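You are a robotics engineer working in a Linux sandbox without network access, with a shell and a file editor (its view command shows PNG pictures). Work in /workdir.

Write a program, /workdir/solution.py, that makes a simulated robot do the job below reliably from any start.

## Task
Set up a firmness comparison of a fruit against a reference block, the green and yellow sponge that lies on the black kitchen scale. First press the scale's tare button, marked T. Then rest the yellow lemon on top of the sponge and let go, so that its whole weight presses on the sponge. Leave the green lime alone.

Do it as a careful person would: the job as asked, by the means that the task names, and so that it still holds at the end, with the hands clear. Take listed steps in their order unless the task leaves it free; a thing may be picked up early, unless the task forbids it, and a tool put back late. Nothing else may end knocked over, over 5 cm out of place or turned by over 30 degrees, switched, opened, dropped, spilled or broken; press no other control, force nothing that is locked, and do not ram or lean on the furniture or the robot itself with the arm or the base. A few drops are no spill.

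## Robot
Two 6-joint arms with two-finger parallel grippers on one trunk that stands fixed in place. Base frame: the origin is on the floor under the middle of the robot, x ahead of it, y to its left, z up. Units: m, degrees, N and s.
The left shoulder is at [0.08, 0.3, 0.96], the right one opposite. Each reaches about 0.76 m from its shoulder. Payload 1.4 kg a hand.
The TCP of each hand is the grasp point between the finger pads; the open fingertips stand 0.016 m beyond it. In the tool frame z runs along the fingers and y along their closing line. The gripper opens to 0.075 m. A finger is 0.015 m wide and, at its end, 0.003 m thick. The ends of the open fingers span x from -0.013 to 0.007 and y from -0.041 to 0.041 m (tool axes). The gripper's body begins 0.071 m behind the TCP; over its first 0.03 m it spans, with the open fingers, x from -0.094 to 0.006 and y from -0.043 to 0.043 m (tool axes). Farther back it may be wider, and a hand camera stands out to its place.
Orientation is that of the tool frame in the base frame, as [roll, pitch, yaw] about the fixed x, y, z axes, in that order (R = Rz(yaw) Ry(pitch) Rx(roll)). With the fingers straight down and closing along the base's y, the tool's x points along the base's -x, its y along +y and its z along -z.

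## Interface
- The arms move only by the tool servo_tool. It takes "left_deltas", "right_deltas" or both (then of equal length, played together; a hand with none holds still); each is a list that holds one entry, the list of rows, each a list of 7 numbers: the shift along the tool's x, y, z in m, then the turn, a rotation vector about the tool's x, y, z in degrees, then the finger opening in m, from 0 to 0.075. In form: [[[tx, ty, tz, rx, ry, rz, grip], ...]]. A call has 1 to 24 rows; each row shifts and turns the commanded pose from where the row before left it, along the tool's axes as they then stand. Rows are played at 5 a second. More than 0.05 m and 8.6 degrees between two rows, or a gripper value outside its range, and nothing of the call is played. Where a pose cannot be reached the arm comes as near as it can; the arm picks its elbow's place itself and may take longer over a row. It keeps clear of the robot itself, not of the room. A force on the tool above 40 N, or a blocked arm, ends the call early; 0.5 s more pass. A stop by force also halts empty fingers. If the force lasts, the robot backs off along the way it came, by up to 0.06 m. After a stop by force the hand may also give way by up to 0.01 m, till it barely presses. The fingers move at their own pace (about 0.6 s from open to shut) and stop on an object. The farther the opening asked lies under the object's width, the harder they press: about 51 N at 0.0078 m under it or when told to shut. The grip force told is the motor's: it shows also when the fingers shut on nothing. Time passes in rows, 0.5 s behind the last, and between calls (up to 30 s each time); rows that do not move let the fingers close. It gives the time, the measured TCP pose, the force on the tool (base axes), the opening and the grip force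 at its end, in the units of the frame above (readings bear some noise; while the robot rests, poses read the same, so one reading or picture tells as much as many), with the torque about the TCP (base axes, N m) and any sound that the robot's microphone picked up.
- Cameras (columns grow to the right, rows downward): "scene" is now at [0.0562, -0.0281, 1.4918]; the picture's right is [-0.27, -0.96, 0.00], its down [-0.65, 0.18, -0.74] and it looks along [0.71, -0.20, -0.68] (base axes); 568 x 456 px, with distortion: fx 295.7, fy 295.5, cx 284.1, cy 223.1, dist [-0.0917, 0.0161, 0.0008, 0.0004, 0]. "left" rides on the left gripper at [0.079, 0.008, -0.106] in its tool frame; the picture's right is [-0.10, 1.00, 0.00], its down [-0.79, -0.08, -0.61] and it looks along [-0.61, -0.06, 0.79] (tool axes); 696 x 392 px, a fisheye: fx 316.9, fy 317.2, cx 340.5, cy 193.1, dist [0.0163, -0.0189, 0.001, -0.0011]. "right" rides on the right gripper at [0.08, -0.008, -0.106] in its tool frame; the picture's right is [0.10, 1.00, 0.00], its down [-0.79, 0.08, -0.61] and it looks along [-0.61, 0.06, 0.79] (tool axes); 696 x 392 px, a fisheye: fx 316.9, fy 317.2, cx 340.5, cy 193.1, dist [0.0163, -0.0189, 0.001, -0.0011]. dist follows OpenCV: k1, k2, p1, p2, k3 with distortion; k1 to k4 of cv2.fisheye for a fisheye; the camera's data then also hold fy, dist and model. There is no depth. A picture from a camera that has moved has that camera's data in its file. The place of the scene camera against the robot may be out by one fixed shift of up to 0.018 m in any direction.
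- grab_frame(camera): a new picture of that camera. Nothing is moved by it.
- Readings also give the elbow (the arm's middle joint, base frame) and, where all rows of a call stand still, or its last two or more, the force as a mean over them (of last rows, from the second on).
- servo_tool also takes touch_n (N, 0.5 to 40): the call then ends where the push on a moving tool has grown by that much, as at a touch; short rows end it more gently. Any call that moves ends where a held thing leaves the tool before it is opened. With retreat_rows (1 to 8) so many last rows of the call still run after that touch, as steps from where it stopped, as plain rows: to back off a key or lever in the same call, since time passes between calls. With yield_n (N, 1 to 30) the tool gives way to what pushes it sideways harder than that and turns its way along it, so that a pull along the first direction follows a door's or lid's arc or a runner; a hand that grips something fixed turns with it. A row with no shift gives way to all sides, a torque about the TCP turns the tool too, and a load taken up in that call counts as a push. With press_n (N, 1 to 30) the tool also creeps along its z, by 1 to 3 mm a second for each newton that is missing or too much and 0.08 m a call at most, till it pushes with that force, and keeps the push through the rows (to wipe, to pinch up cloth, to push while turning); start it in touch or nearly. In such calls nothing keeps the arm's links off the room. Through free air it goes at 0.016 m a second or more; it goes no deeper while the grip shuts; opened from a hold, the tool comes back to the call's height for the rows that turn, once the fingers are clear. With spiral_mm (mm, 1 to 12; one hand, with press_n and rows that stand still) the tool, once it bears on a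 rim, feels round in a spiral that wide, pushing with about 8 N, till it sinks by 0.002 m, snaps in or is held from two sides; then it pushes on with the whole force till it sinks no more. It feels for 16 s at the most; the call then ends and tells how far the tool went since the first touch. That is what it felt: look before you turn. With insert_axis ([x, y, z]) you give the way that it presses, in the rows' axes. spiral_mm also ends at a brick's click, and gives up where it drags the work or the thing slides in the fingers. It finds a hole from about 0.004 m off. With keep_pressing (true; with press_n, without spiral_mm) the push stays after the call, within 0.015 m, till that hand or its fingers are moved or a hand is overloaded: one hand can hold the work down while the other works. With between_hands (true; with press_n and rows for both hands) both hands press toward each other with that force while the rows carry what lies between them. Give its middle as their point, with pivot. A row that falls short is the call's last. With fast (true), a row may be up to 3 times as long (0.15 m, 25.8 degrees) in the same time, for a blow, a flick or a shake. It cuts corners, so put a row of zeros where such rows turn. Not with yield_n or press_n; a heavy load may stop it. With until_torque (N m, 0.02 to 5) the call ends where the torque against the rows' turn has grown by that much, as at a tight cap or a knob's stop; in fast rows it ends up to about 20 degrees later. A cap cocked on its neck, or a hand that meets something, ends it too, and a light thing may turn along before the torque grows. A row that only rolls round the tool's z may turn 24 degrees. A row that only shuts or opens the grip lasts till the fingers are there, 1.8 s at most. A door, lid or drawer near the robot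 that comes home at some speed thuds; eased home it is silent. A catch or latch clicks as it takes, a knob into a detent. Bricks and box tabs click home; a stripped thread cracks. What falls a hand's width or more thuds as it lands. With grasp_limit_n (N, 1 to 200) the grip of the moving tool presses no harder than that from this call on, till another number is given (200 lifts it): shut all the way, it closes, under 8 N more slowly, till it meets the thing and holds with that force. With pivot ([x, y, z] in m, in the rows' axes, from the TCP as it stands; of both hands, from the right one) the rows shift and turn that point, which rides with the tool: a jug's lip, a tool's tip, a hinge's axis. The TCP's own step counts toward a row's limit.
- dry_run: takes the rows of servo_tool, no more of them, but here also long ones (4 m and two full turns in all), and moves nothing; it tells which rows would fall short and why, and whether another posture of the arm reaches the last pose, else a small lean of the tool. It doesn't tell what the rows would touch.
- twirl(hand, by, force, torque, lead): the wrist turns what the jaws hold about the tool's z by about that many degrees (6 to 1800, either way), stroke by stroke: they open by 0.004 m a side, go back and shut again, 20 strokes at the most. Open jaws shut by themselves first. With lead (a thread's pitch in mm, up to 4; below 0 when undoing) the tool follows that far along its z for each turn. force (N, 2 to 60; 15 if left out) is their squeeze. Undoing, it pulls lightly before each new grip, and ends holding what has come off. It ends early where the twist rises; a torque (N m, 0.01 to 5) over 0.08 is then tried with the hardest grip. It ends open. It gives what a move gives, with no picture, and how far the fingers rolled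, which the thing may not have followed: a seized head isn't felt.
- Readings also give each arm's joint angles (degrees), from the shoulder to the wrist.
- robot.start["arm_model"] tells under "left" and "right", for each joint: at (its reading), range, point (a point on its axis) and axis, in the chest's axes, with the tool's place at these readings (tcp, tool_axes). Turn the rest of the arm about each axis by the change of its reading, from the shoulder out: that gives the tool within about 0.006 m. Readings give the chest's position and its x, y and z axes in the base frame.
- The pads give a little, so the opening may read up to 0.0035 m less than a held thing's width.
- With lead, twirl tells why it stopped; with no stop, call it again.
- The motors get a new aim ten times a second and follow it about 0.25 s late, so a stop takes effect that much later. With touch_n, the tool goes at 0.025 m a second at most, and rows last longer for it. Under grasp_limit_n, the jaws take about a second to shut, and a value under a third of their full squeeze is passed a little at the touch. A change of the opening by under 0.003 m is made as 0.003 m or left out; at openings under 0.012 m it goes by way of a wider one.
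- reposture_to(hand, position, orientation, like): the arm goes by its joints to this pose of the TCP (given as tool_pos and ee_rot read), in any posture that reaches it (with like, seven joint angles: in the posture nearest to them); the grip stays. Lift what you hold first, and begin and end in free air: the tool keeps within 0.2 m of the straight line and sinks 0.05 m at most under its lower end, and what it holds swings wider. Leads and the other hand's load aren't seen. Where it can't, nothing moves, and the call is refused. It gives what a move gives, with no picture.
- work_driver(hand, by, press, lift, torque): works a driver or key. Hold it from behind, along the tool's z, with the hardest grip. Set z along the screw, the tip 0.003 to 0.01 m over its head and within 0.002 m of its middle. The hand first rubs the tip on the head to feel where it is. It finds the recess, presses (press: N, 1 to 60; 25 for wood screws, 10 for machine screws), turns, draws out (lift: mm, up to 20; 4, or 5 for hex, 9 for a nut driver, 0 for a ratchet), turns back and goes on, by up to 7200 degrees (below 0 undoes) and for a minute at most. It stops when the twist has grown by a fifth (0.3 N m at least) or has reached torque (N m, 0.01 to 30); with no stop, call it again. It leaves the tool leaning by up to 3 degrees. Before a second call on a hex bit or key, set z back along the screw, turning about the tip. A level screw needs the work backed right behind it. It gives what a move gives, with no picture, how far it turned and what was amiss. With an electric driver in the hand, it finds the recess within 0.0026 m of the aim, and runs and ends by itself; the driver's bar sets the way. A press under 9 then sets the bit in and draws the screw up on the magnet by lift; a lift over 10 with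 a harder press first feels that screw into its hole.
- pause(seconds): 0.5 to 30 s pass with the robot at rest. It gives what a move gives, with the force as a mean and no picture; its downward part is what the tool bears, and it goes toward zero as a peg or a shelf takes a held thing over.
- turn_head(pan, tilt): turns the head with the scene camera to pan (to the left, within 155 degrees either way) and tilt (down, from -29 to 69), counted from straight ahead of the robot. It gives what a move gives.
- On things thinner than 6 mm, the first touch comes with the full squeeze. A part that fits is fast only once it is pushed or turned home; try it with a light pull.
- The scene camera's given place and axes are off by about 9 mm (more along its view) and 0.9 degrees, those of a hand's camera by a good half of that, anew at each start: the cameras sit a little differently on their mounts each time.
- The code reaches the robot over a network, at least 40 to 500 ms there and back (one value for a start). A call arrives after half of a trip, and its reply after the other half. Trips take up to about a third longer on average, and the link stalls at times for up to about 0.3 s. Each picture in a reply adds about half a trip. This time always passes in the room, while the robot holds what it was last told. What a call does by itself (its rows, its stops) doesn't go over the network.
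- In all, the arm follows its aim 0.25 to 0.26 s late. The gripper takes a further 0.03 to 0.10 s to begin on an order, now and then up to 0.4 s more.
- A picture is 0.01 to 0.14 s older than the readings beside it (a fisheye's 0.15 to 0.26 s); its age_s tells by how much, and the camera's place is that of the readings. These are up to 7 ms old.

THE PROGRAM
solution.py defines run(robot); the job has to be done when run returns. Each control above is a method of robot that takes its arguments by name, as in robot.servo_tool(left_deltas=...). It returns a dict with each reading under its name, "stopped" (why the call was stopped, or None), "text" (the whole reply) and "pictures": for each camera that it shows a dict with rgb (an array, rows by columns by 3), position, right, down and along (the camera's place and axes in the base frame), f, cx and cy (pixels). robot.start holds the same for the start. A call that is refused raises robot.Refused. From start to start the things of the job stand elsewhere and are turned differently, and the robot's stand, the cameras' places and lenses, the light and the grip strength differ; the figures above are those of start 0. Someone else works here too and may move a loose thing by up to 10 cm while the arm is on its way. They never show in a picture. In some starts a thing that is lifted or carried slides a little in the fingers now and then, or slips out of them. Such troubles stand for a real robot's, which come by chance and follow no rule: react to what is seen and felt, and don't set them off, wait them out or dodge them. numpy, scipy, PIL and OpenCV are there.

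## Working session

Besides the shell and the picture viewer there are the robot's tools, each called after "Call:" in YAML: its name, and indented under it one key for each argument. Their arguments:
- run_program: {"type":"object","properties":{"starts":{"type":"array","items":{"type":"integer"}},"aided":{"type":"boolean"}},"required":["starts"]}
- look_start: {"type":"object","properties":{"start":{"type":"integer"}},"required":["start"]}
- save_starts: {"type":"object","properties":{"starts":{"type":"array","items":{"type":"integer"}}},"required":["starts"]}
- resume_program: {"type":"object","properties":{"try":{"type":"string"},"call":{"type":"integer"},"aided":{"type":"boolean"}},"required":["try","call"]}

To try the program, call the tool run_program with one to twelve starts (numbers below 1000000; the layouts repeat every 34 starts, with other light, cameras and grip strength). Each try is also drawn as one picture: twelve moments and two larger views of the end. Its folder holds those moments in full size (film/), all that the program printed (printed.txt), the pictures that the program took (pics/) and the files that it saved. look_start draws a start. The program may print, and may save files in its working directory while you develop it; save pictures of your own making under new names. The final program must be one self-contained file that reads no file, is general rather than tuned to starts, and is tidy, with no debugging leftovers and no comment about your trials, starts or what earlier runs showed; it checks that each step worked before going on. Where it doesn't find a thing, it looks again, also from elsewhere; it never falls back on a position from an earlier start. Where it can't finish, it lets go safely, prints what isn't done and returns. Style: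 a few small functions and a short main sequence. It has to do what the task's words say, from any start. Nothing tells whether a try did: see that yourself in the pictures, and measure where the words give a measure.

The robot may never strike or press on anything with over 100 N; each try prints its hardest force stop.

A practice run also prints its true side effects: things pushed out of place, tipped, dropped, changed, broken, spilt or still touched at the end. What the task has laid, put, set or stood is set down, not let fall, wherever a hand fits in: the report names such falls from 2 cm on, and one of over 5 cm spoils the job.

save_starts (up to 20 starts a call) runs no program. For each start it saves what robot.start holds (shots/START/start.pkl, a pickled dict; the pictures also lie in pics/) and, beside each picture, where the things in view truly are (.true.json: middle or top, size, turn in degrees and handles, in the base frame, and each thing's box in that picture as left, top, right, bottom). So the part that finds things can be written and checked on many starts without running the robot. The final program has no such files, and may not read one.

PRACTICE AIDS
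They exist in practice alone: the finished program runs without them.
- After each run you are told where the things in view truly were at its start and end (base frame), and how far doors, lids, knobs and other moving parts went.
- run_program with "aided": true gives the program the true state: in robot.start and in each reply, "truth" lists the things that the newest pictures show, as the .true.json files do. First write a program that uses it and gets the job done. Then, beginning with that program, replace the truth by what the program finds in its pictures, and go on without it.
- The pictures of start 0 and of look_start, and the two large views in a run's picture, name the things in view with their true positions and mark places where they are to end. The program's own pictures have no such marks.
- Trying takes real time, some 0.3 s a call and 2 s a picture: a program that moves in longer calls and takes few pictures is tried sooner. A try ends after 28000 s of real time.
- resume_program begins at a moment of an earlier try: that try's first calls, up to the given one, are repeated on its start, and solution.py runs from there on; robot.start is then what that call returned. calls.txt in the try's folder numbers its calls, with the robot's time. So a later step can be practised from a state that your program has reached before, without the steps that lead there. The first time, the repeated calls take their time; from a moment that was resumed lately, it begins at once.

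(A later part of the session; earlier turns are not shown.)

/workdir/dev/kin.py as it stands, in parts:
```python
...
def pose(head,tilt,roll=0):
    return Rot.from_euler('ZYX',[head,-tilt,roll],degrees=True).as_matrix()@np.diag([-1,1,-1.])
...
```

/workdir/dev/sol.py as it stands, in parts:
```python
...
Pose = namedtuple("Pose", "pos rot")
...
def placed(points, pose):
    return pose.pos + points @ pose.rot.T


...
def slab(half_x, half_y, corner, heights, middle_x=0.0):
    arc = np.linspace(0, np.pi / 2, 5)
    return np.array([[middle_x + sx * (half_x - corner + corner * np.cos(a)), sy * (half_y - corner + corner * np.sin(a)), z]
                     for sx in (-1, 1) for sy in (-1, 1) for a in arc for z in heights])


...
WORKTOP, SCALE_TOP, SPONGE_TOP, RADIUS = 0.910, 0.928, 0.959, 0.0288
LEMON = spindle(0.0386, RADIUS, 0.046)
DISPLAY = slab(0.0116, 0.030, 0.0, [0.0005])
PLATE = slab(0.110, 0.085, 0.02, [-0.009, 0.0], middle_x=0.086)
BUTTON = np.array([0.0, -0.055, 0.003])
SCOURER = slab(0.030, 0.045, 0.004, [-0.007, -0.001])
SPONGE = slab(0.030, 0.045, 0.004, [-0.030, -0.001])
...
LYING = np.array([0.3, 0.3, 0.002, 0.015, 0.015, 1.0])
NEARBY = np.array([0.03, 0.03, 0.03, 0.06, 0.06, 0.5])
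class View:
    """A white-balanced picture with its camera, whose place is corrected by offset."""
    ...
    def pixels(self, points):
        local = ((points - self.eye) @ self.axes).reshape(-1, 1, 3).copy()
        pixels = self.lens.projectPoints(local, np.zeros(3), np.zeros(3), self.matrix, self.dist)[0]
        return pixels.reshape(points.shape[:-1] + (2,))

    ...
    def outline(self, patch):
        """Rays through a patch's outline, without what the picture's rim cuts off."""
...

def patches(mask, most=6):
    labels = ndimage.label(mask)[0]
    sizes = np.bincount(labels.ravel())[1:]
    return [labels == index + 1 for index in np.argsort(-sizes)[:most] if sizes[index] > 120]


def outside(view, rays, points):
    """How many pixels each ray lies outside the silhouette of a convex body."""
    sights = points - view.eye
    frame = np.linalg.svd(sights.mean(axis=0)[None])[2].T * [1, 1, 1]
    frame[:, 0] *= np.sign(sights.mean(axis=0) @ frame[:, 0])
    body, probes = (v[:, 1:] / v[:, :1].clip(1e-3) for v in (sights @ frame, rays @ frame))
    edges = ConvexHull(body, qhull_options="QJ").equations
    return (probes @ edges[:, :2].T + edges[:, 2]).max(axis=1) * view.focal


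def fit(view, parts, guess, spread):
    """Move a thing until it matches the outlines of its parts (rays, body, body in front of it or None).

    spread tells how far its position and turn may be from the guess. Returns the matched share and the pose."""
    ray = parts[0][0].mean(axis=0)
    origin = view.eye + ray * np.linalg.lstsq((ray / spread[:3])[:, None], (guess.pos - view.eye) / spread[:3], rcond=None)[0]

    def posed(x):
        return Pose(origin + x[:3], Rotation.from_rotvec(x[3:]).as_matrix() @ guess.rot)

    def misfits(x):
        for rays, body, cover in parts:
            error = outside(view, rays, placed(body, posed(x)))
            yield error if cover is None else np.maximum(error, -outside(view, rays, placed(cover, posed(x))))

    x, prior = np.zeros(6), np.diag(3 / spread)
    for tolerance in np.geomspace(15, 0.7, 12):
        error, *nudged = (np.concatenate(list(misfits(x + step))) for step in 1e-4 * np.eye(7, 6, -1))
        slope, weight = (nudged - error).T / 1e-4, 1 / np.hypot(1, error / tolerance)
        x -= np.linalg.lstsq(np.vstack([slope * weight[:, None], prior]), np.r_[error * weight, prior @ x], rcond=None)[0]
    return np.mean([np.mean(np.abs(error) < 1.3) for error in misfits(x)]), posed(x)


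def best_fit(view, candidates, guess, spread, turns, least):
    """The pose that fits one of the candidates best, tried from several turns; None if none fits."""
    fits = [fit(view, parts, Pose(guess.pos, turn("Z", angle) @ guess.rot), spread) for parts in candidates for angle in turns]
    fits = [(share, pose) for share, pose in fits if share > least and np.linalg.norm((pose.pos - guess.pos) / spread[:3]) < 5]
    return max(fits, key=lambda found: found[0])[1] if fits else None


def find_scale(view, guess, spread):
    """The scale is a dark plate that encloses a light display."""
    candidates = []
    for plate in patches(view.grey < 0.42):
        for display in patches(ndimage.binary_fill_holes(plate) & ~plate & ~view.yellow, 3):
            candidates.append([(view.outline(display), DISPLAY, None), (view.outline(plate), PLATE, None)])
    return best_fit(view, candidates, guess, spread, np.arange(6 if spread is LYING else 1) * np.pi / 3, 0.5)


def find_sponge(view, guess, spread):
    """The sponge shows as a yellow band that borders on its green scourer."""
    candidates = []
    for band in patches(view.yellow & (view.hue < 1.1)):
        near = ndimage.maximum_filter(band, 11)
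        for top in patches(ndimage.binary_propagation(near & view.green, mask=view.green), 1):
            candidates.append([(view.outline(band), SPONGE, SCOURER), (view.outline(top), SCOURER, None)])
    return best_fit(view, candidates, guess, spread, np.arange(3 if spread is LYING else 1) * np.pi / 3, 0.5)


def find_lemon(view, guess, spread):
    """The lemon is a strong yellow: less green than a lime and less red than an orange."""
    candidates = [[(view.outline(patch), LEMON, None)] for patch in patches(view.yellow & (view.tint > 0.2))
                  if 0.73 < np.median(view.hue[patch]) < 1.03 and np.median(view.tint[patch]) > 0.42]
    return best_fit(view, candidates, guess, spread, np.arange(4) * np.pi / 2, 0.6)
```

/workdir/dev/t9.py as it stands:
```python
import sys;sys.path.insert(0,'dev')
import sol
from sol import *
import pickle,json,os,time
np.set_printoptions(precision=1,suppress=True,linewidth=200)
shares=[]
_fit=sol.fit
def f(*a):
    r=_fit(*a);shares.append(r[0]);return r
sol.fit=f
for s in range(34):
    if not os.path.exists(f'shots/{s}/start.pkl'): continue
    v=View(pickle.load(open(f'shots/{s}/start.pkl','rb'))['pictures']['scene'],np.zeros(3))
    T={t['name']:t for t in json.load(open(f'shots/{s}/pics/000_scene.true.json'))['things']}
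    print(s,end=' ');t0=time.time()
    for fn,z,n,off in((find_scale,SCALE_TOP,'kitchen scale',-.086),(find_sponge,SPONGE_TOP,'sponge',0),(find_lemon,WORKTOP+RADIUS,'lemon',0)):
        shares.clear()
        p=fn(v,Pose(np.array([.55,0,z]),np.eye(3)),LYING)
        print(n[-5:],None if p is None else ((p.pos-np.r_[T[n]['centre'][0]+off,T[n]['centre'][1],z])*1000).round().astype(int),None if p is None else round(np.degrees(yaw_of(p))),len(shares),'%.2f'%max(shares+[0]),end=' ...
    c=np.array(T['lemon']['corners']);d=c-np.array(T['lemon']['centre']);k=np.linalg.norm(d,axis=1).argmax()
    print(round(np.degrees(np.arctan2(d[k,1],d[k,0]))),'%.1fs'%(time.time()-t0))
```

View /workdir/dev/z.png

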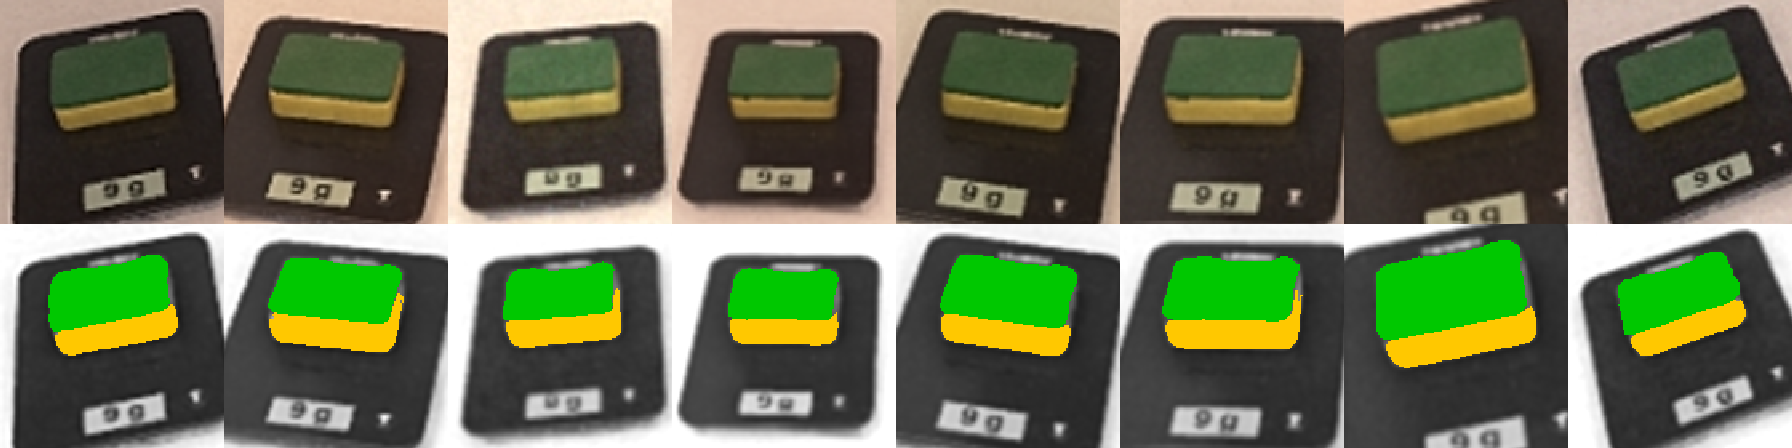

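```bash
cd /workdir && python - <<'EOF'
s=open('dev/sol.py').read()
s=s.replace("def patches(mask, most=6):","def patches(mask, most=25):")
s=s.replace("for plate in patches(view.grey < 0.42):","for plate in patches(view.grey < 0.42, 6):")
s=s.replace("return np.mean([np.mean(np.abs(error) < 1.3) for error in misfits(x)]), posed(x)","return np.mean([np.mean(1 / (1 + (error / 1.5) ** 2)) for error in misfits(x)]), posed(x)")
s=s.replace(".T * [1, 1, 1]",".T")
open('dev/sol.py','w').write(s)
EOF
python dev/t9.py | awk '{print}' | cut -c1-150 | head -40
cat > dev/t11.py <<'EOF'
import sys;sys.path.insert(0,'dev')
import sol
from sol import *
import pickle,json,os,time,glob
np.set_printoptions(precision=1,suppress=True,linewidth=200)
shares=[]
_fit=sol.fit
def f(*a):
    r=_fit(*a);shares.append(r[0]);return r
sol.fit=f
def draw(im,v,pts,col):
    cv2.polylines(im,[cv2.convexHull((v.pixels(pts)*8).astype(np.int32))],True,col,1,cv2.LINE_AA,3)
ims=[]
for fn_ in sorted(glob.glob('runs/004*/log.pkl')):
    L=pickle.load(open(fn_,'rb'));T={}
    for n,k,r in L:
        for t in r.get('truth',[]): T[t['name']]=t
    P=[list(r['pictures'].values())[0] for n,k,r in L[1:] if r['pictures']]
    for i in (3,4,7):
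        v=View(P[i],np.zeros(3));print(fn_[14:-8],i,end=' ');t0=time.time()
        im=cv2.resize(P[i]['rgb'][:,:,::-1],None,fx=2,fy=2,interpolation=cv2.INTER_CUBIC)
        for fn,z,n,off,bodies in((find_scale,SCALE_TOP,'kitchen scale',-.086,(DISPLAY,PLATE,slab(.004,.004,.004,[0])+BUTTON)),(find_sponge,SPONGE_TOP,'sponge',0,(SPONGE,SCOURER)),(find_lemon,WORKTOP+RADIUS,'lemon',0,(LEMON,))):
            shares.clear();g=np.r_[T[n]['centre'][0]+off,T[n]['centre'][1],z]
            p=fn(v,Pose(g+[.02,-.02,0],np.eye(3)),NEARBY)
            print(n[-5:],None if p is None else (((p.pos-g)*1000).round().astype(int),Rotation.from_matrix(p.rot).as_euler('xyz',degrees=True).round().astype(int)),len(shares),'%.2f'%max(shares+[0]),end=' | ')
            if p is not None:
                for b in bodies: draw(im,v,placed(b,p),(0,0,255))
        print('%.1fs'%(time.time()-t0));ims.append(im[::-1,::-1][200:,100:1300])
cv2.imwrite('dev/z.png',cv2.resize(np.vstack([np.hstack(ims[i:i+3]) for i in range(0,18,3)]),None,fx=.5,fy=.5,interpolation=cv2.INTER_AREA))
EOF
python dev/t11.py | sed 's/array//g'
```

```text
0 scale [-19 -15   0] -3 30 0.68 | ponge [-24 -16   0] 0 3 0.88 | lemon [-21 -12   0] -84 4 0.96 | -84 0.8s
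1 scale [16 -7  0] 0 30 0.90 | ponge [17 -7  0] -1 3 0.81 | lemon [ 13 -10   0] -83 4 0.91 | -80 0.9s
2 scale [  1 -10   0] 0 24 0.88 | ponge [  5 -10   0] 0 3 0.70 | lemon [  5 -17   0] -17 4 0.91 | 171 0.8s
3 scale [6 6 0] 3 30 0.74 | ponge [3 8 0] -1 3 0.84 | lemon [ 3 12  0] 64 4 0.95 | 67 0.9s
4 scale [22  5  0] 1 24 0.86 | ponge [25  9  0] 0 3 0.74 | lemon [19 -1  0] -176 4 0.96 | -175 0.8s
5 scale [20  6  0] 0 12 0.91 | ponge [23  6  0] -2 3 0.76 | lemon [21  2  0] -78 4 0.93 | -75 0.6s
6 scale [ 3 -7 -1] 0 30 0.85 | ponge [ 4 -6  0] -1 3 0.78 | lemon [ 0 -9  0] 84 4 0.98 | 86 0.9s
7 scale [ 2  8 -1] 1 30 0.84 | ponge [2 9 0] 1 3 0.77 | lemon [2 9 0] 130 4 0.98 | 133 0.9s
8 scale [19 -5  0] 0 36 0.83 | ponge [20 -5  0] -1 3 0.76 | lemon [20 -8  0] 13 4 0.97 | 13 1.0s
9 scale [ 4 24  0] 1 42 0.90 | ponge [ 7 24  0] -1 3 0.73 | lemon [ 3 20  0] 35 4 0.97 | 35 1.2s
10 scale [-2  6 -1] 0 30 0.92 | ponge [-2  5  0] -2 3 0.75 | lemon [-5  2  0] -84 4 0.94 | -80 0.9s
11 scale [15  1  0] -1 30 0.86 | ponge [15  0  0] -3 3 0.83 | lemon [5 1 0] -121 4 0.98 | -120 0.9s
12 scale [26 30  1] 1 18 0.85 | ponge [31 31  0] 0 3 0.70 | lemon [23 17  0] -105 4 0.80 | -105 0.8s
13 scale [-3  8 -1] 1 36 0.90 | ponge [-3  9  0] 1 3 0.79 | lemon [-2  7  0] 138 4 0.98 | 140 1.1s
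14 scale [18 -1  0] 0 18 0.93 | ponge [21 -2  0] -1 3 0.71 | lemon [16 -9  0] -28 4 0.95 | 156 0.7s
15 scale [14  2  0] 0 18 0.91 | ponge [17  3  0] 0 3 0.73 | lemon [ 9 -3  0] 110 4 0.96 | 113 0.8s
16 scale [ 8 20  0] 1 18 0.92 | ponge [10 22  0] 1 3 0.69 | lemon [10 15  0] -169 4 0.95 | -171 0.7s
17 scale [-9 14  0] 0 30 0.92 | ponge [-6 13  0] 0 3 0.71 | lemon [-12   9   0] 131 4 0.97 | 134 1.0s
18 scale [ 2 14  0] 0 18 0.92 | ponge [ 4 14  0] -1 3 0.78 | lemon [-2  8  0] -38 4 0.90 | -34 0.7s
19 scale [16 -5  0] 0 30 0.93 | ponge [19 -4  0] 0 3 0.74 | lemon [ 15 -10   0] 122 4 0.94 | 127 1.0s
20 scale [ 9 -8 -1] -1 30 0.92 | ponge [ 10 -10   0] -1 3 0.73 | lemon [  7 -10   0] 9 4 0.98 | 10 0.9s
22 scale [  7 -11  -1] -1 30 0.88 | ponge [  8 -13   0] -1 3 0.69 | lemon [  0 -17   0] -143 4 0.96 | -141 1.0s
23 scale [6 0 0] 0 30 0.91 | ponge [8 0 0] 0 3 0.77 | lemon [ 7 -7  0] -113 4 0.87 | -115 0.9s
24 scale [16  5 -1] 1 18 0.88 | ponge [16  7  0] 1 3 0.87 | lemon [17  2  0] 177 4 0.98 | 178 0.7s
25 scale [ 9 -8 -1] 0 12 0.83 | ponge [10 -8  0] 1 3 0.70 | lemon [11 -9  0] -60 4 0.98 | -59 0.6s
26 scale [-8  1 -1] -1 42 0.86 | ponge [-8  0  0] -1 3 0.80 | lemon [-12   1   0] -98 4 0.97 | -97 1.2s
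27 scale [ 15 -23   0] -1 30 0.87 | ponge [ 17 -23   0] -2 3 0.76 | lemon [ 11 -33   0] -144 4 0.94 | -144 0.9s
28 scale [ 5 10 -1] 0 30 0.80 | ponge [ 6 10  0] -1 3 0.84 | lemon [4 9 0] -159 4 0.98 | -157 1.0s
29 scale [25 -4  0] -1 24 0.94 | ponge [27 -5  0] -1 3 0.75 | lemon [23 -7  0] -91 4 0.93 | -89 0.9s
30 scale [28  8  0] 0 30 0.88 | ponge [33 10  0] 178 3 0.77 | lemon [21  1  0] 164 4 0.83 | 167 0.9s
31 scale [-10  -9  -1] -1 30 0.83 | ponge [ -9 -10   0] -1 3 0.80 | lemon [-14  -8   0] -73 4 0.97 | -71 1.0s
32 scale [12 -4  0] 0 30 0.91 | ponge [13 -2  0] 2 3 0.73 | lemon [16 -8  0] 130 4 0.95 | 134 1.0s
33 scale [-3 -2  0] 0 30 0.91 | ponge [-2 -2  0] 0 3 0.76 | lemon [-4 -5  0] 81 4 0.95 | 81 0.9s
0 3 scale None 1 0.23 | ponge (([ -9, -12, -14]), ([-3, 17, -6])) 1 0.53 | lemon (([ -1, -11,   9]), ([  0,   0, -89])) 4 0.89 | 0.3s
0 4 scale (([ 2, -6,  5]), ([-2, -3, -3])) 5 0.58 | ponge (([-38,  -9,   0]), ([1, 6, 3])) 1 0.55 | lemon (([ -3, -10,   8]), ([  0,   1, -90])) 4 0.76 | 0.4s
0 7 scale (([11,  9, -1]), ([ 0,  1, -2])) 4 0.61 | ponge None 1 0.17 | lemon (([-2,  4,  1]), ([ -1,   0, -91])) 4 0.95 | 0.4s
17 3 scale None 1 0.35 | ponge None 1 0.48 | lemon (([  2,  -7, -37]), ([  0,   0, -56])) 4 0.95 | 0.3s
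17 4 scale (([  9,   6, -17]), ([ 1,  5, -3])) 2 0.76 | ponge (([-15,   2, -37]), ([ 1, 13, -3])) 1 0.55 | lemon (([  7,  -8, -34]), ([  0,   0, -58])) 4 0.93 | 0.3s
17 7 scale (([  6,  -9, -14]), ([-2,  1,  2])) 3 0.59 | ponge None 2 0.42 | lemon None 4 0.53 | 0.4s
22 3 scale None 4 0.40 | ponge None 1 0.42 | lemon (([ 4, -3,  1]), ([   0,   -1, -145])) 4 0.92 | 0.5s
22 4 scale (([-14,  -1,   4]), ([2, 1, 0])) 6 0.64 | ponge None 1 0.32 | lemon (([ 6, -5,  5]), ([   0,   -2, -149])) 4 0.92 | 0.5s
22 7 scale (([3, 9, 3]), ([ 1, -2, -1])) 3 0.50 | ponge None 2 0.39 | lemon None 0 0.00 | 0.3s
24 3 scale None 3 0.34 | ponge None 1 0.45 | lemon (([  6, -10,   3]), ([   0,    0, -179])) 4 0.93 | 0.4s
24 4 scale (([-17,  -4,  -2]), ([-1,  3,  2])) 3 0.58 | ponge (([-22,   0, -20]), ([-1, 12,  2])) 1 0.53 | lemon (([ 7, -8,  5]), ([  0,  -1, 180])) 4 0.92 | 0.4s
24 7 scale None 5 0.47 | ponge None 1 0.28 | lemon None 0 0.00 | 0.4s
26 3 scale None 1 0.38 | ponge None 1 0.49 | lemon (([  4, -11,   4]), ([  0,   0, -99])) 4 0.94 | 0.3s
26 4 scale (([  2, -10,   9]), ([0, 1, 1])) 2 0.56 | ponge (([-43,  -7,   4]), ([ 0,  0, -1])) 1 0.62 | lemon (([  2, -12,   5]), ([ 0,  0, 85])) 4 0.94 | 0.3s
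26 7 scale (([ 7, 10,  9]), ([ 3, -1, -3])) 4 0.70 | ponge None 2 0.42 | lemon None 0 0.00 | 0.3s
27 3 scale None 1 0.23 | ponge None 1 0.47 | lemon (([  7, -13,  15]), ([   0,   -1, -154])) 4 0.95 | 0.3s
27 4 scale (([ 3, -4,  9]), ([-2, -3, -1])) 5 0.56 | ponge (([-32,  -4,   3]), ([0, 5, 3])) 1 0.55 | lemon (([ 2, -9, 20]), ([   0,   -1, -166])) 4 0.88 | 0.4s
27 7 scale (([ 7, 15, 14]), ([4, 2, 0])) 4 0.50 | ponge None 2 0.39 | lemon (([ 16,   4, -24]), ([ 0,  0, -5])) 4 0.67 | 0.4s
3 3 scale None 3 0.30 | ponge (([  1,  -6, -21]), ([ 0, 17, -5])) 1 0.53 | lemon (([ 4, -7, -2]), ([ 0,  1, 57])) 4 0.94 | 0.4s
3 4 scale (([13, -1,  3]), ([ 1,  1, -3])) 3 0.78 | ponge (([-21,  -7,  -7]), ([2, 6, 1])) 1 0.58 | lemon (([ 3, -7,  1]), ([ 0,  1, 60])) 4 0.90 | 0.3s
3 7 scale (([14, 14,  4]), ([ 3,  3, -2])) 3 0.51 | ponge None 2 0.42 | lemon (([ 7,  6, -9]), ([ 0, -1, 65])) 4 0.95 | 0.4s
31 3 scale (([  7, -17,  14]), ([-2, -5, -1])) 2 0.57 | ponge (([ -8, -16,  -2]), ([-1, 16,  2])) 1 0.50 | lemon (([  2, -14,  16]), ([  0,  -1, -74])) 4 0.86 | 0.3s
31 4 scale (([  2, -14,  12]), ([-2, -4, -1])) 2 0.53 | ponge (([-35, -15,   9]), ([-1,  4,  1])) 1 0.52 | lemon (([ -3, -13,  13]), ([  0,  -2, -72])) 4 0.81 | 0.3s
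31 7 scale None 3 0.48 | ponge None 1 0.28 | lemon None 0 0.00 | 0.3s
33 3 scale None 1 0.28 | ponge None 1 0.47 | lemon (([ 9, -5, -3]), ([   0,   -1, -103])) 4 0.95 | 0.4s
33 4 scale (([ 2, -2, -4]), ([0, 0, 1])) 3 0.56 | ponge (([-22,   1, -18]), ([-2, 10, -2])) 1 0.51 | lemon (([ 9, -6, -3]), ([   0,   -1, -103])) 4 0.95 | 0.4s
33 7 scale (([15,  1, -7]), ([0, 2, 1])) 4 0.50 | ponge None 1 0.28 | lemon None 0 0.00 | 0.4s
5 3 scale None 1 0.33 | ponge (([-10,   3, -21]), ([ 0, 18, -2])) 1 0.52 | lemon (([ 2, -1,  2]), ([  0,   0, -82])) 4 0.91 | 0.3s
5 4 scale (([2, 5, 1]), ([ 0,  0, -1])) 3 0.73 | ponge None 1 0.47 | lemon (([ 6, -7,  1]), ([  0,   1, 101])) 4 0.79 | 0.3s
5 7 scale (([11, 19,  8]), ([ 1, -2,  6])) 3 0.53 | ponge None 1 0.33 | lemon (([15, 18, 19]), ([  0,  -1, -73])) 4 0.92 | 0.4s
7 3 scale None 1 0.31 | ponge None 1 0.42 | lemon (([  8,   2, -27]), ([  0,   0, 125])) 4 0.96 | 0.3s
7 4 scale None 2 0.37 | ponge None 1 0.35 | lemon None 4 0.49 | 0.4s
7 7 scale None 3 0.48 | ponge None 2 0.43 | lemon (([11,  8, 16]), ([  0,   2, 128])) 4 0.91 | 0.4s
9 3 scale None 2 0.32 | ponge None 1 0.50 | lemon (([12, -6, -7]), ([ 0,  0, 34])) 4 0.82 | 0.3s
9 4 scale (([ 9, -1, -1]), ([1, 1, 0])) 3 0.52 | ponge None 1 0.31 | lemon (([13, -8, -5]), ([ 0, -2, 43])) 4 0.86 | 0.3s
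9 7 scale (([ 1,  7, -5]), ([2, 4, 1])) 3 0.52 | ponge None 2 0.41 | lemon (([ 19,  -3, -27]), ([ 0,  0, 40])) 4 0.97 | 0.5s
```

View /workdir/dev/z.png

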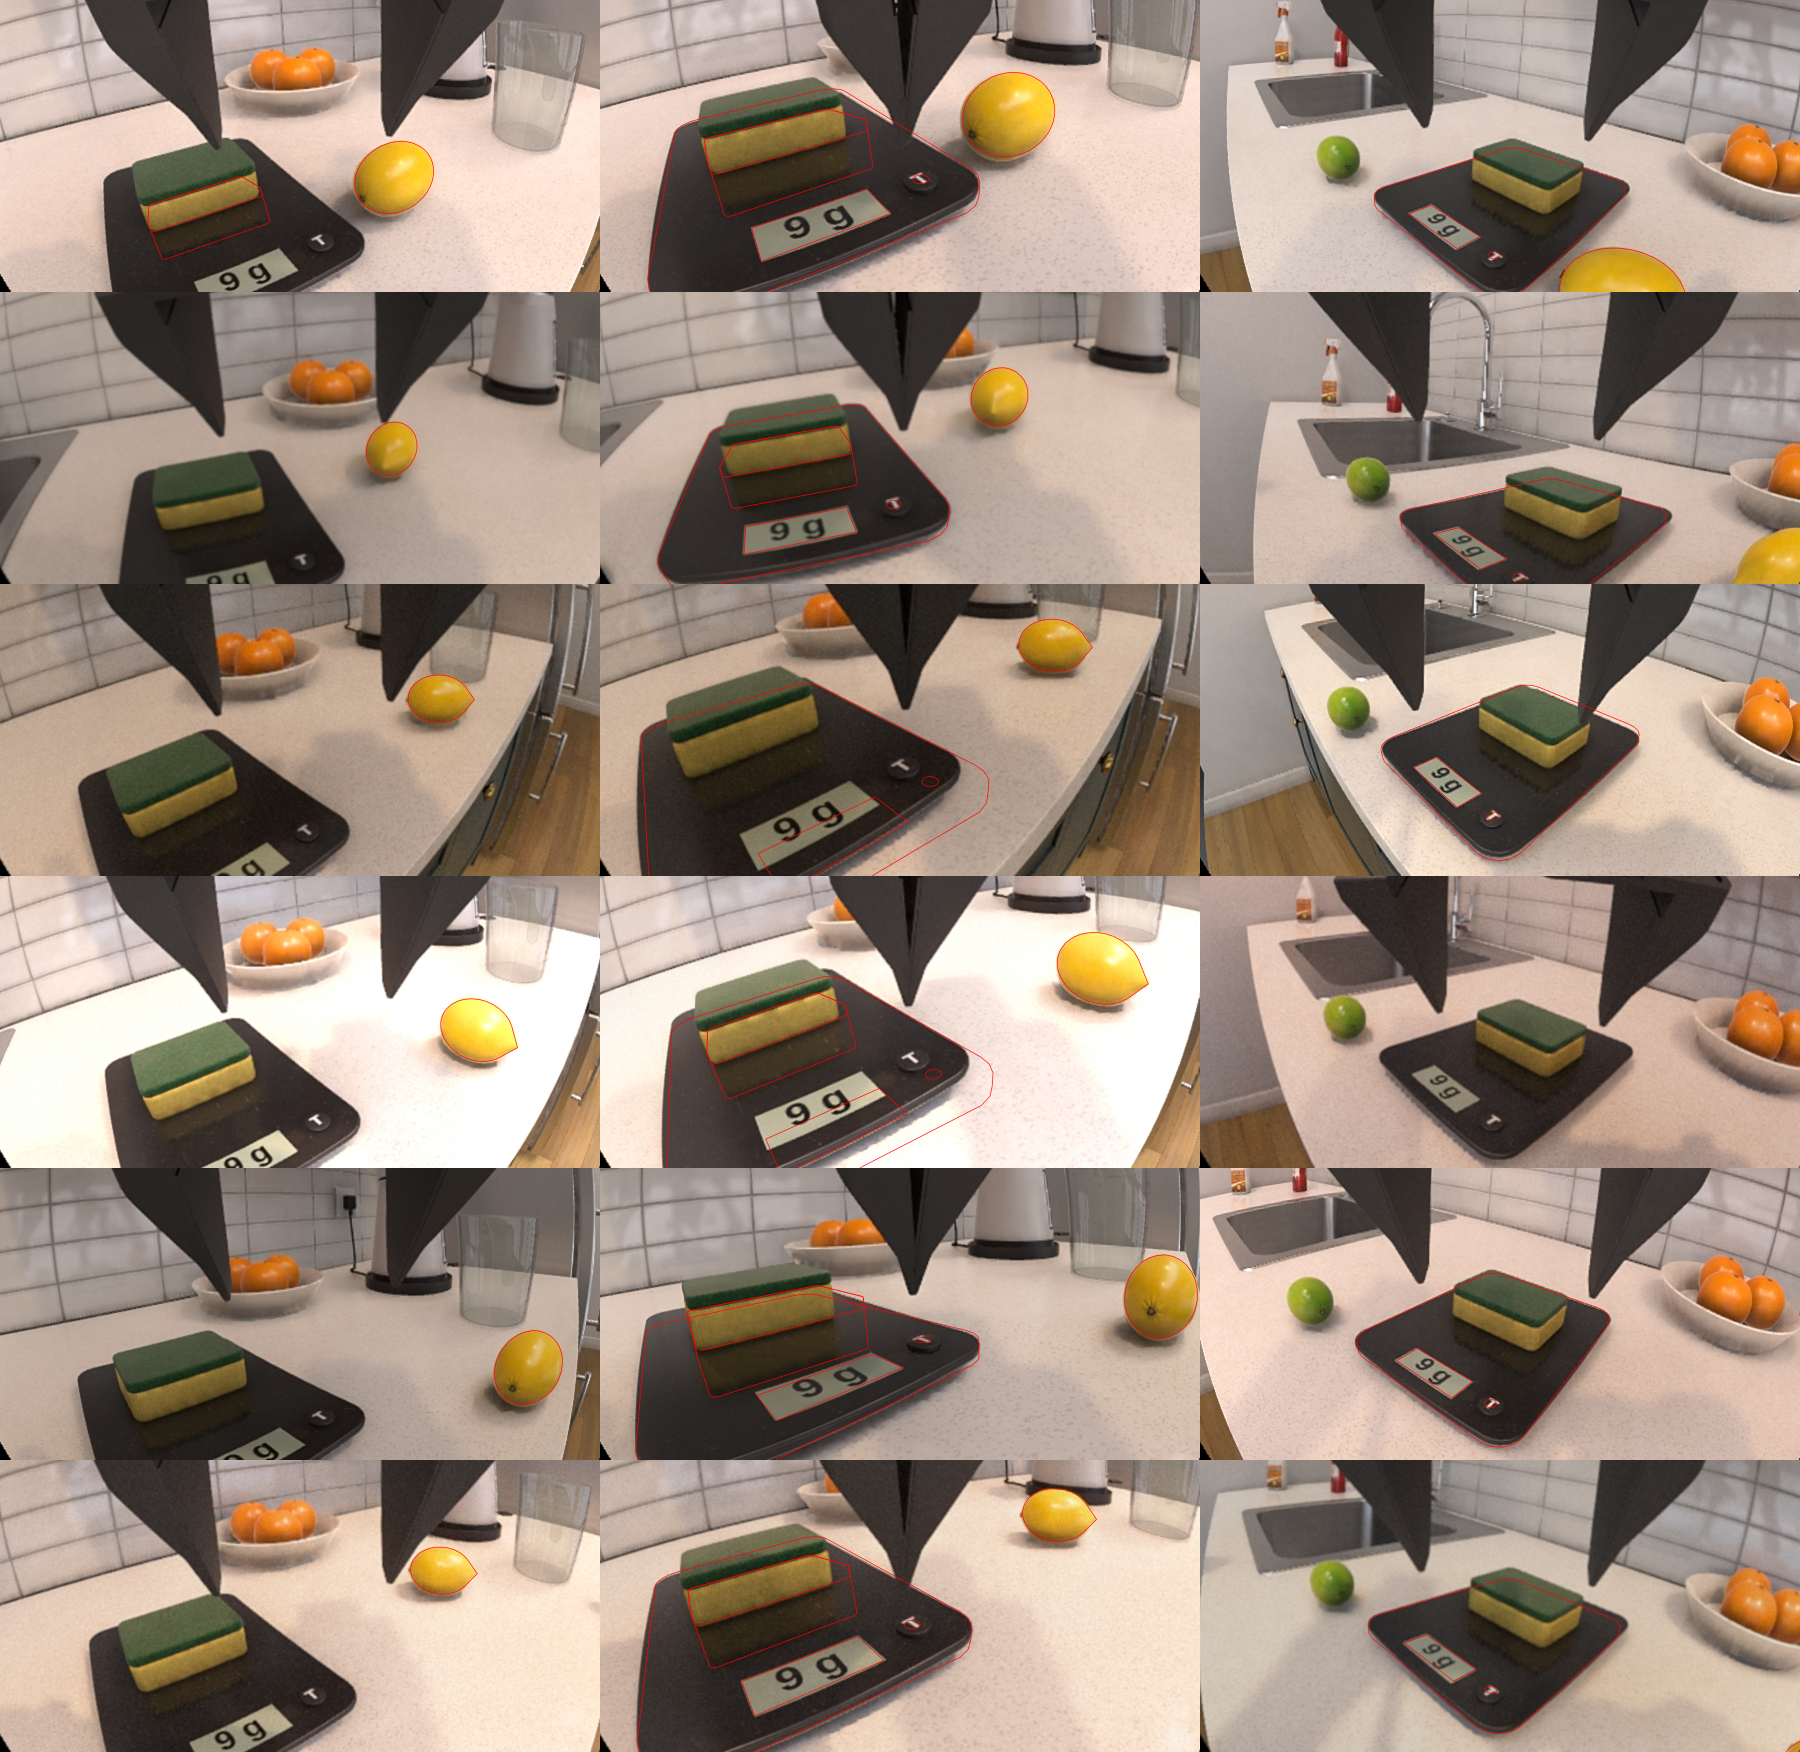

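```bash
cd /workdir && python - <<'EOF'
s=open('dev/sol.py').read()
a=s.index("def fit(view");b=s.index("def best_fit")
s=s[:a]+'''def fit(view, parts, guess, spread):
    """Move a thing until its parts (outline rays, convex body) match, the first part leading the way.

    spread tells how far its place and turn may be from the guess. Returns a score from 0 to 1 and the pose."""
    ray = parts[0][0].mean(axis=0) / spread[:3]
    origin = view.eye + ray * spread[:3] * (ray @ ((guess.pos - view.eye) / spread[:3])) / (ray @ ray)

    def posed(x):
        return Pose(origin + x[:3], Rotation.from_rotvec(x[3:]).as_matrix() @ guess.rot)

    def misfit(x, parts):
        return np.concatenate([outside(view, rays, placed(body, posed(x))) for rays, body in parts])

    x, prior = np.zeros(6), np.diag(3 / spread)
    for tolerance in np.geomspace(15, 0.7, 14):
        error, *nudged = (misfit(x + step, parts[:1] if tolerance > 5 else parts) for step in 1e-4 * np.eye(7, 6, -1))
        slope, weight = (nudged - error).T / 1e-4, 1 / np.hypot(1, error / tolerance)
        x -= np.linalg.lstsq(np.vstack([slope * weight[:, None], prior]), np.r_[error * weight, prior @ x], rcond=None)[0]
    return np.mean(1 / (1 + (misfit(x, parts) / 1.5) ** 2)), posed(x)


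'''+s[b:]
s=s.replace("[(view.outline(display), DISPLAY, None), (view.outline(plate), PLATE, None)]","[(view.outline(display), DISPLAY), (view.outline(plate), PLATE)]")
s=s.replace("[(view.outline(band), SPONGE, SCOURER), (view.outline(top), SCOURER, None)]","[(view.outline(top | band | near & ndimage.maximum_filter(top, 5) & ndimage.maximum_filter(band, 5)), SPONGE), (view.outline(top), SCOURER)]")
s=s.replace("LEMON, None)","LEMON)")
s=s.replace("np.arange(6 if spread is LYING else 1) * np.pi / 3, 0.5)","np.arange(4 if spread is LYING else 1) * np.pi / 2, 0.5)")
open('dev/sol.py','w').write(s)
EOF
cat > dev/t12.py <<'EOF'
import sys;sys.path.insert(0,'dev')
from sol import *
import pickle,glob
def paint(v):
    o=cv2.cvtColor(np.clip(v.grey*255,0,255).astype(np.uint8),cv2.COLOR_GRAY2BGR);o[v.yellow]=(0,200,255);o[v.green]=(0,200,0);return o
rows=[]
for fn_ in sorted(glob.glob('runs/004*/log.pkl')):
    L=pickle.load(open(fn_,'rb'))
    P=[list(r['pictures'].values())[0] for n,k,r in L[1:] if r['pictures']][4]
    v=View(P,np.zeros(3));im=cv2.resize(P['rgb'][:,:,::-1],None,fx=2,fy=2,interpolation=cv2.INTER_CUBIC)
    rows.append(np.vstack([x[::-1,::-1][300:650,150:650] for x in(im,paint(v))]))
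cv2.imwrite('dev/z.png',cv2.resize(np.vstack([np.hstack(rows[:6]),np.hstack(rows[6:])]),None,fx=.6,fy=.6,interpolation=cv2.INTER_AREA))
EOF
python dev/t12.py;python dev/t11.py | sed 's/array//g; s/lemon.*//' | grep -v "^[0-9]* 3 "; cp dev/z.png dev/z2.png; python dev/t12.py
```

```text
0 4 scale (([ 2, -6,  5]), ([-2, -3, -3])) 5 0.55 | ponge None 1 0.49 | 
0 7 scale (([11,  9, -1]), ([ 0,  1, -2])) 4 0.56 | ponge (([ 3, -4,  5]), ([ 0,  1, -5])) 1 0.89 | 
17 4 scale (([  9,   6, -17]), ([ 1,  5, -3])) 2 0.76 | ponge (([  3,   0, -21]), ([ 1,  7, -4])) 1 0.81 | 
17 7 scale (([  6,  -9, -14]), ([-2,  1,  2])) 3 0.59 | ponge (([ -1, -14,  -9]), ([-4,  3,  0])) 2 0.69 | 
22 4 scale (([3, 2, 3]), ([-1,  2,  0])) 6 0.61 | ponge None 1 0.43 | 
22 7 scale None 3 0.48 | ponge (([-4,  1,  9]), ([-1,  0, -3])) 2 0.86 | 
24 4 scale (([ 1, -3, -3]), ([-2,  2,  2])) 3 0.61 | ponge None 1 0.45 | 
24 7 scale None 5 0.47 | ponge (([ 3,  6, 10]), ([ 1,  1, -2])) 1 0.79 | 
26 4 scale (([  3, -10,   8]), ([ 0, -2,  0])) 2 0.70 | ponge (([  0, -10,   9]), ([-1,  8, -6])) 1 0.88 | 
26 7 scale (([ 6, 10,  9]), ([ 3, -1, -3])) 4 0.70 | ponge (([-4, -3, 16]), ([ 2,  1, -5])) 2 0.92 | 
27 4 scale (([ 3, -4,  9]), ([-2, -3, -1])) 5 0.54 | ponge (([ 2, -4,  7]), ([ 3, 13, 17])) 1 0.74 | 
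27 7 scale None 4 0.50 | ponge (([-1,  2, 19]), ([ 2,  5, -5])) 2 0.68 | 
3 4 scale (([13, -1,  3]), ([ 1,  1, -3])) 3 0.78 | ponge (([ 9, -7, -1]), ([ 1, 15, -4])) 1 0.76 | 
3 7 scale (([12, 12,  6]), ([ 2,  2, -3])) 3 0.54 | ponge None 2 0.36 | 
31 4 scale (([  2, -14,  12]), ([-2, -4, -1])) 2 0.52 | ponge (([  0, -15,  14]), ([ 2, 12, 14])) 1 0.68 | 
31 7 scale (([8, 8, 9]), ([ 0, -2, -1])) 3 0.54 | ponge (([ 0, -2, 17]), ([-1,  2, -4])) 1 0.67 | 
33 4 scale (([ 2, -2, -4]), ([0, 0, 1])) 3 0.56 | ponge (([-5,  1,  1]), ([-1,  1,  1])) 1 0.72 | 
33 7 scale (([14,  0, -6]), ([-1,  1,  1])) 4 0.51 | ponge (([  5, -11,   2]), ([-2,  3, -3])) 1 0.78 | 
5 4 scale (([2, 5, 1]), ([ 0,  0, -1])) 3 0.74 | ponge None 1 0.50 | 
5 7 scale (([ 9, 18,  9]), ([ 0, -3,  5])) 3 0.53 | ponge None 1 0.46 | 
7 4 scale None 2 0.32 | ponge None 1 0.43 | 
7 7 scale None 3 0.48 | ponge (([ 4,  4, 24]), ([-1, -2, -3])) 2 0.92 | 
9 4 scale (([ 9, -1, -1]), ([1, 1, 0])) 3 0.52 | ponge (([ 2, -1, -2]), ([1, 9, 1])) 1 0.50 | 
9 7 scale (([ 1,  6, -4]), ([2, 3, 0])) 3 0.53 | ponge None 2 0.45 | 
```

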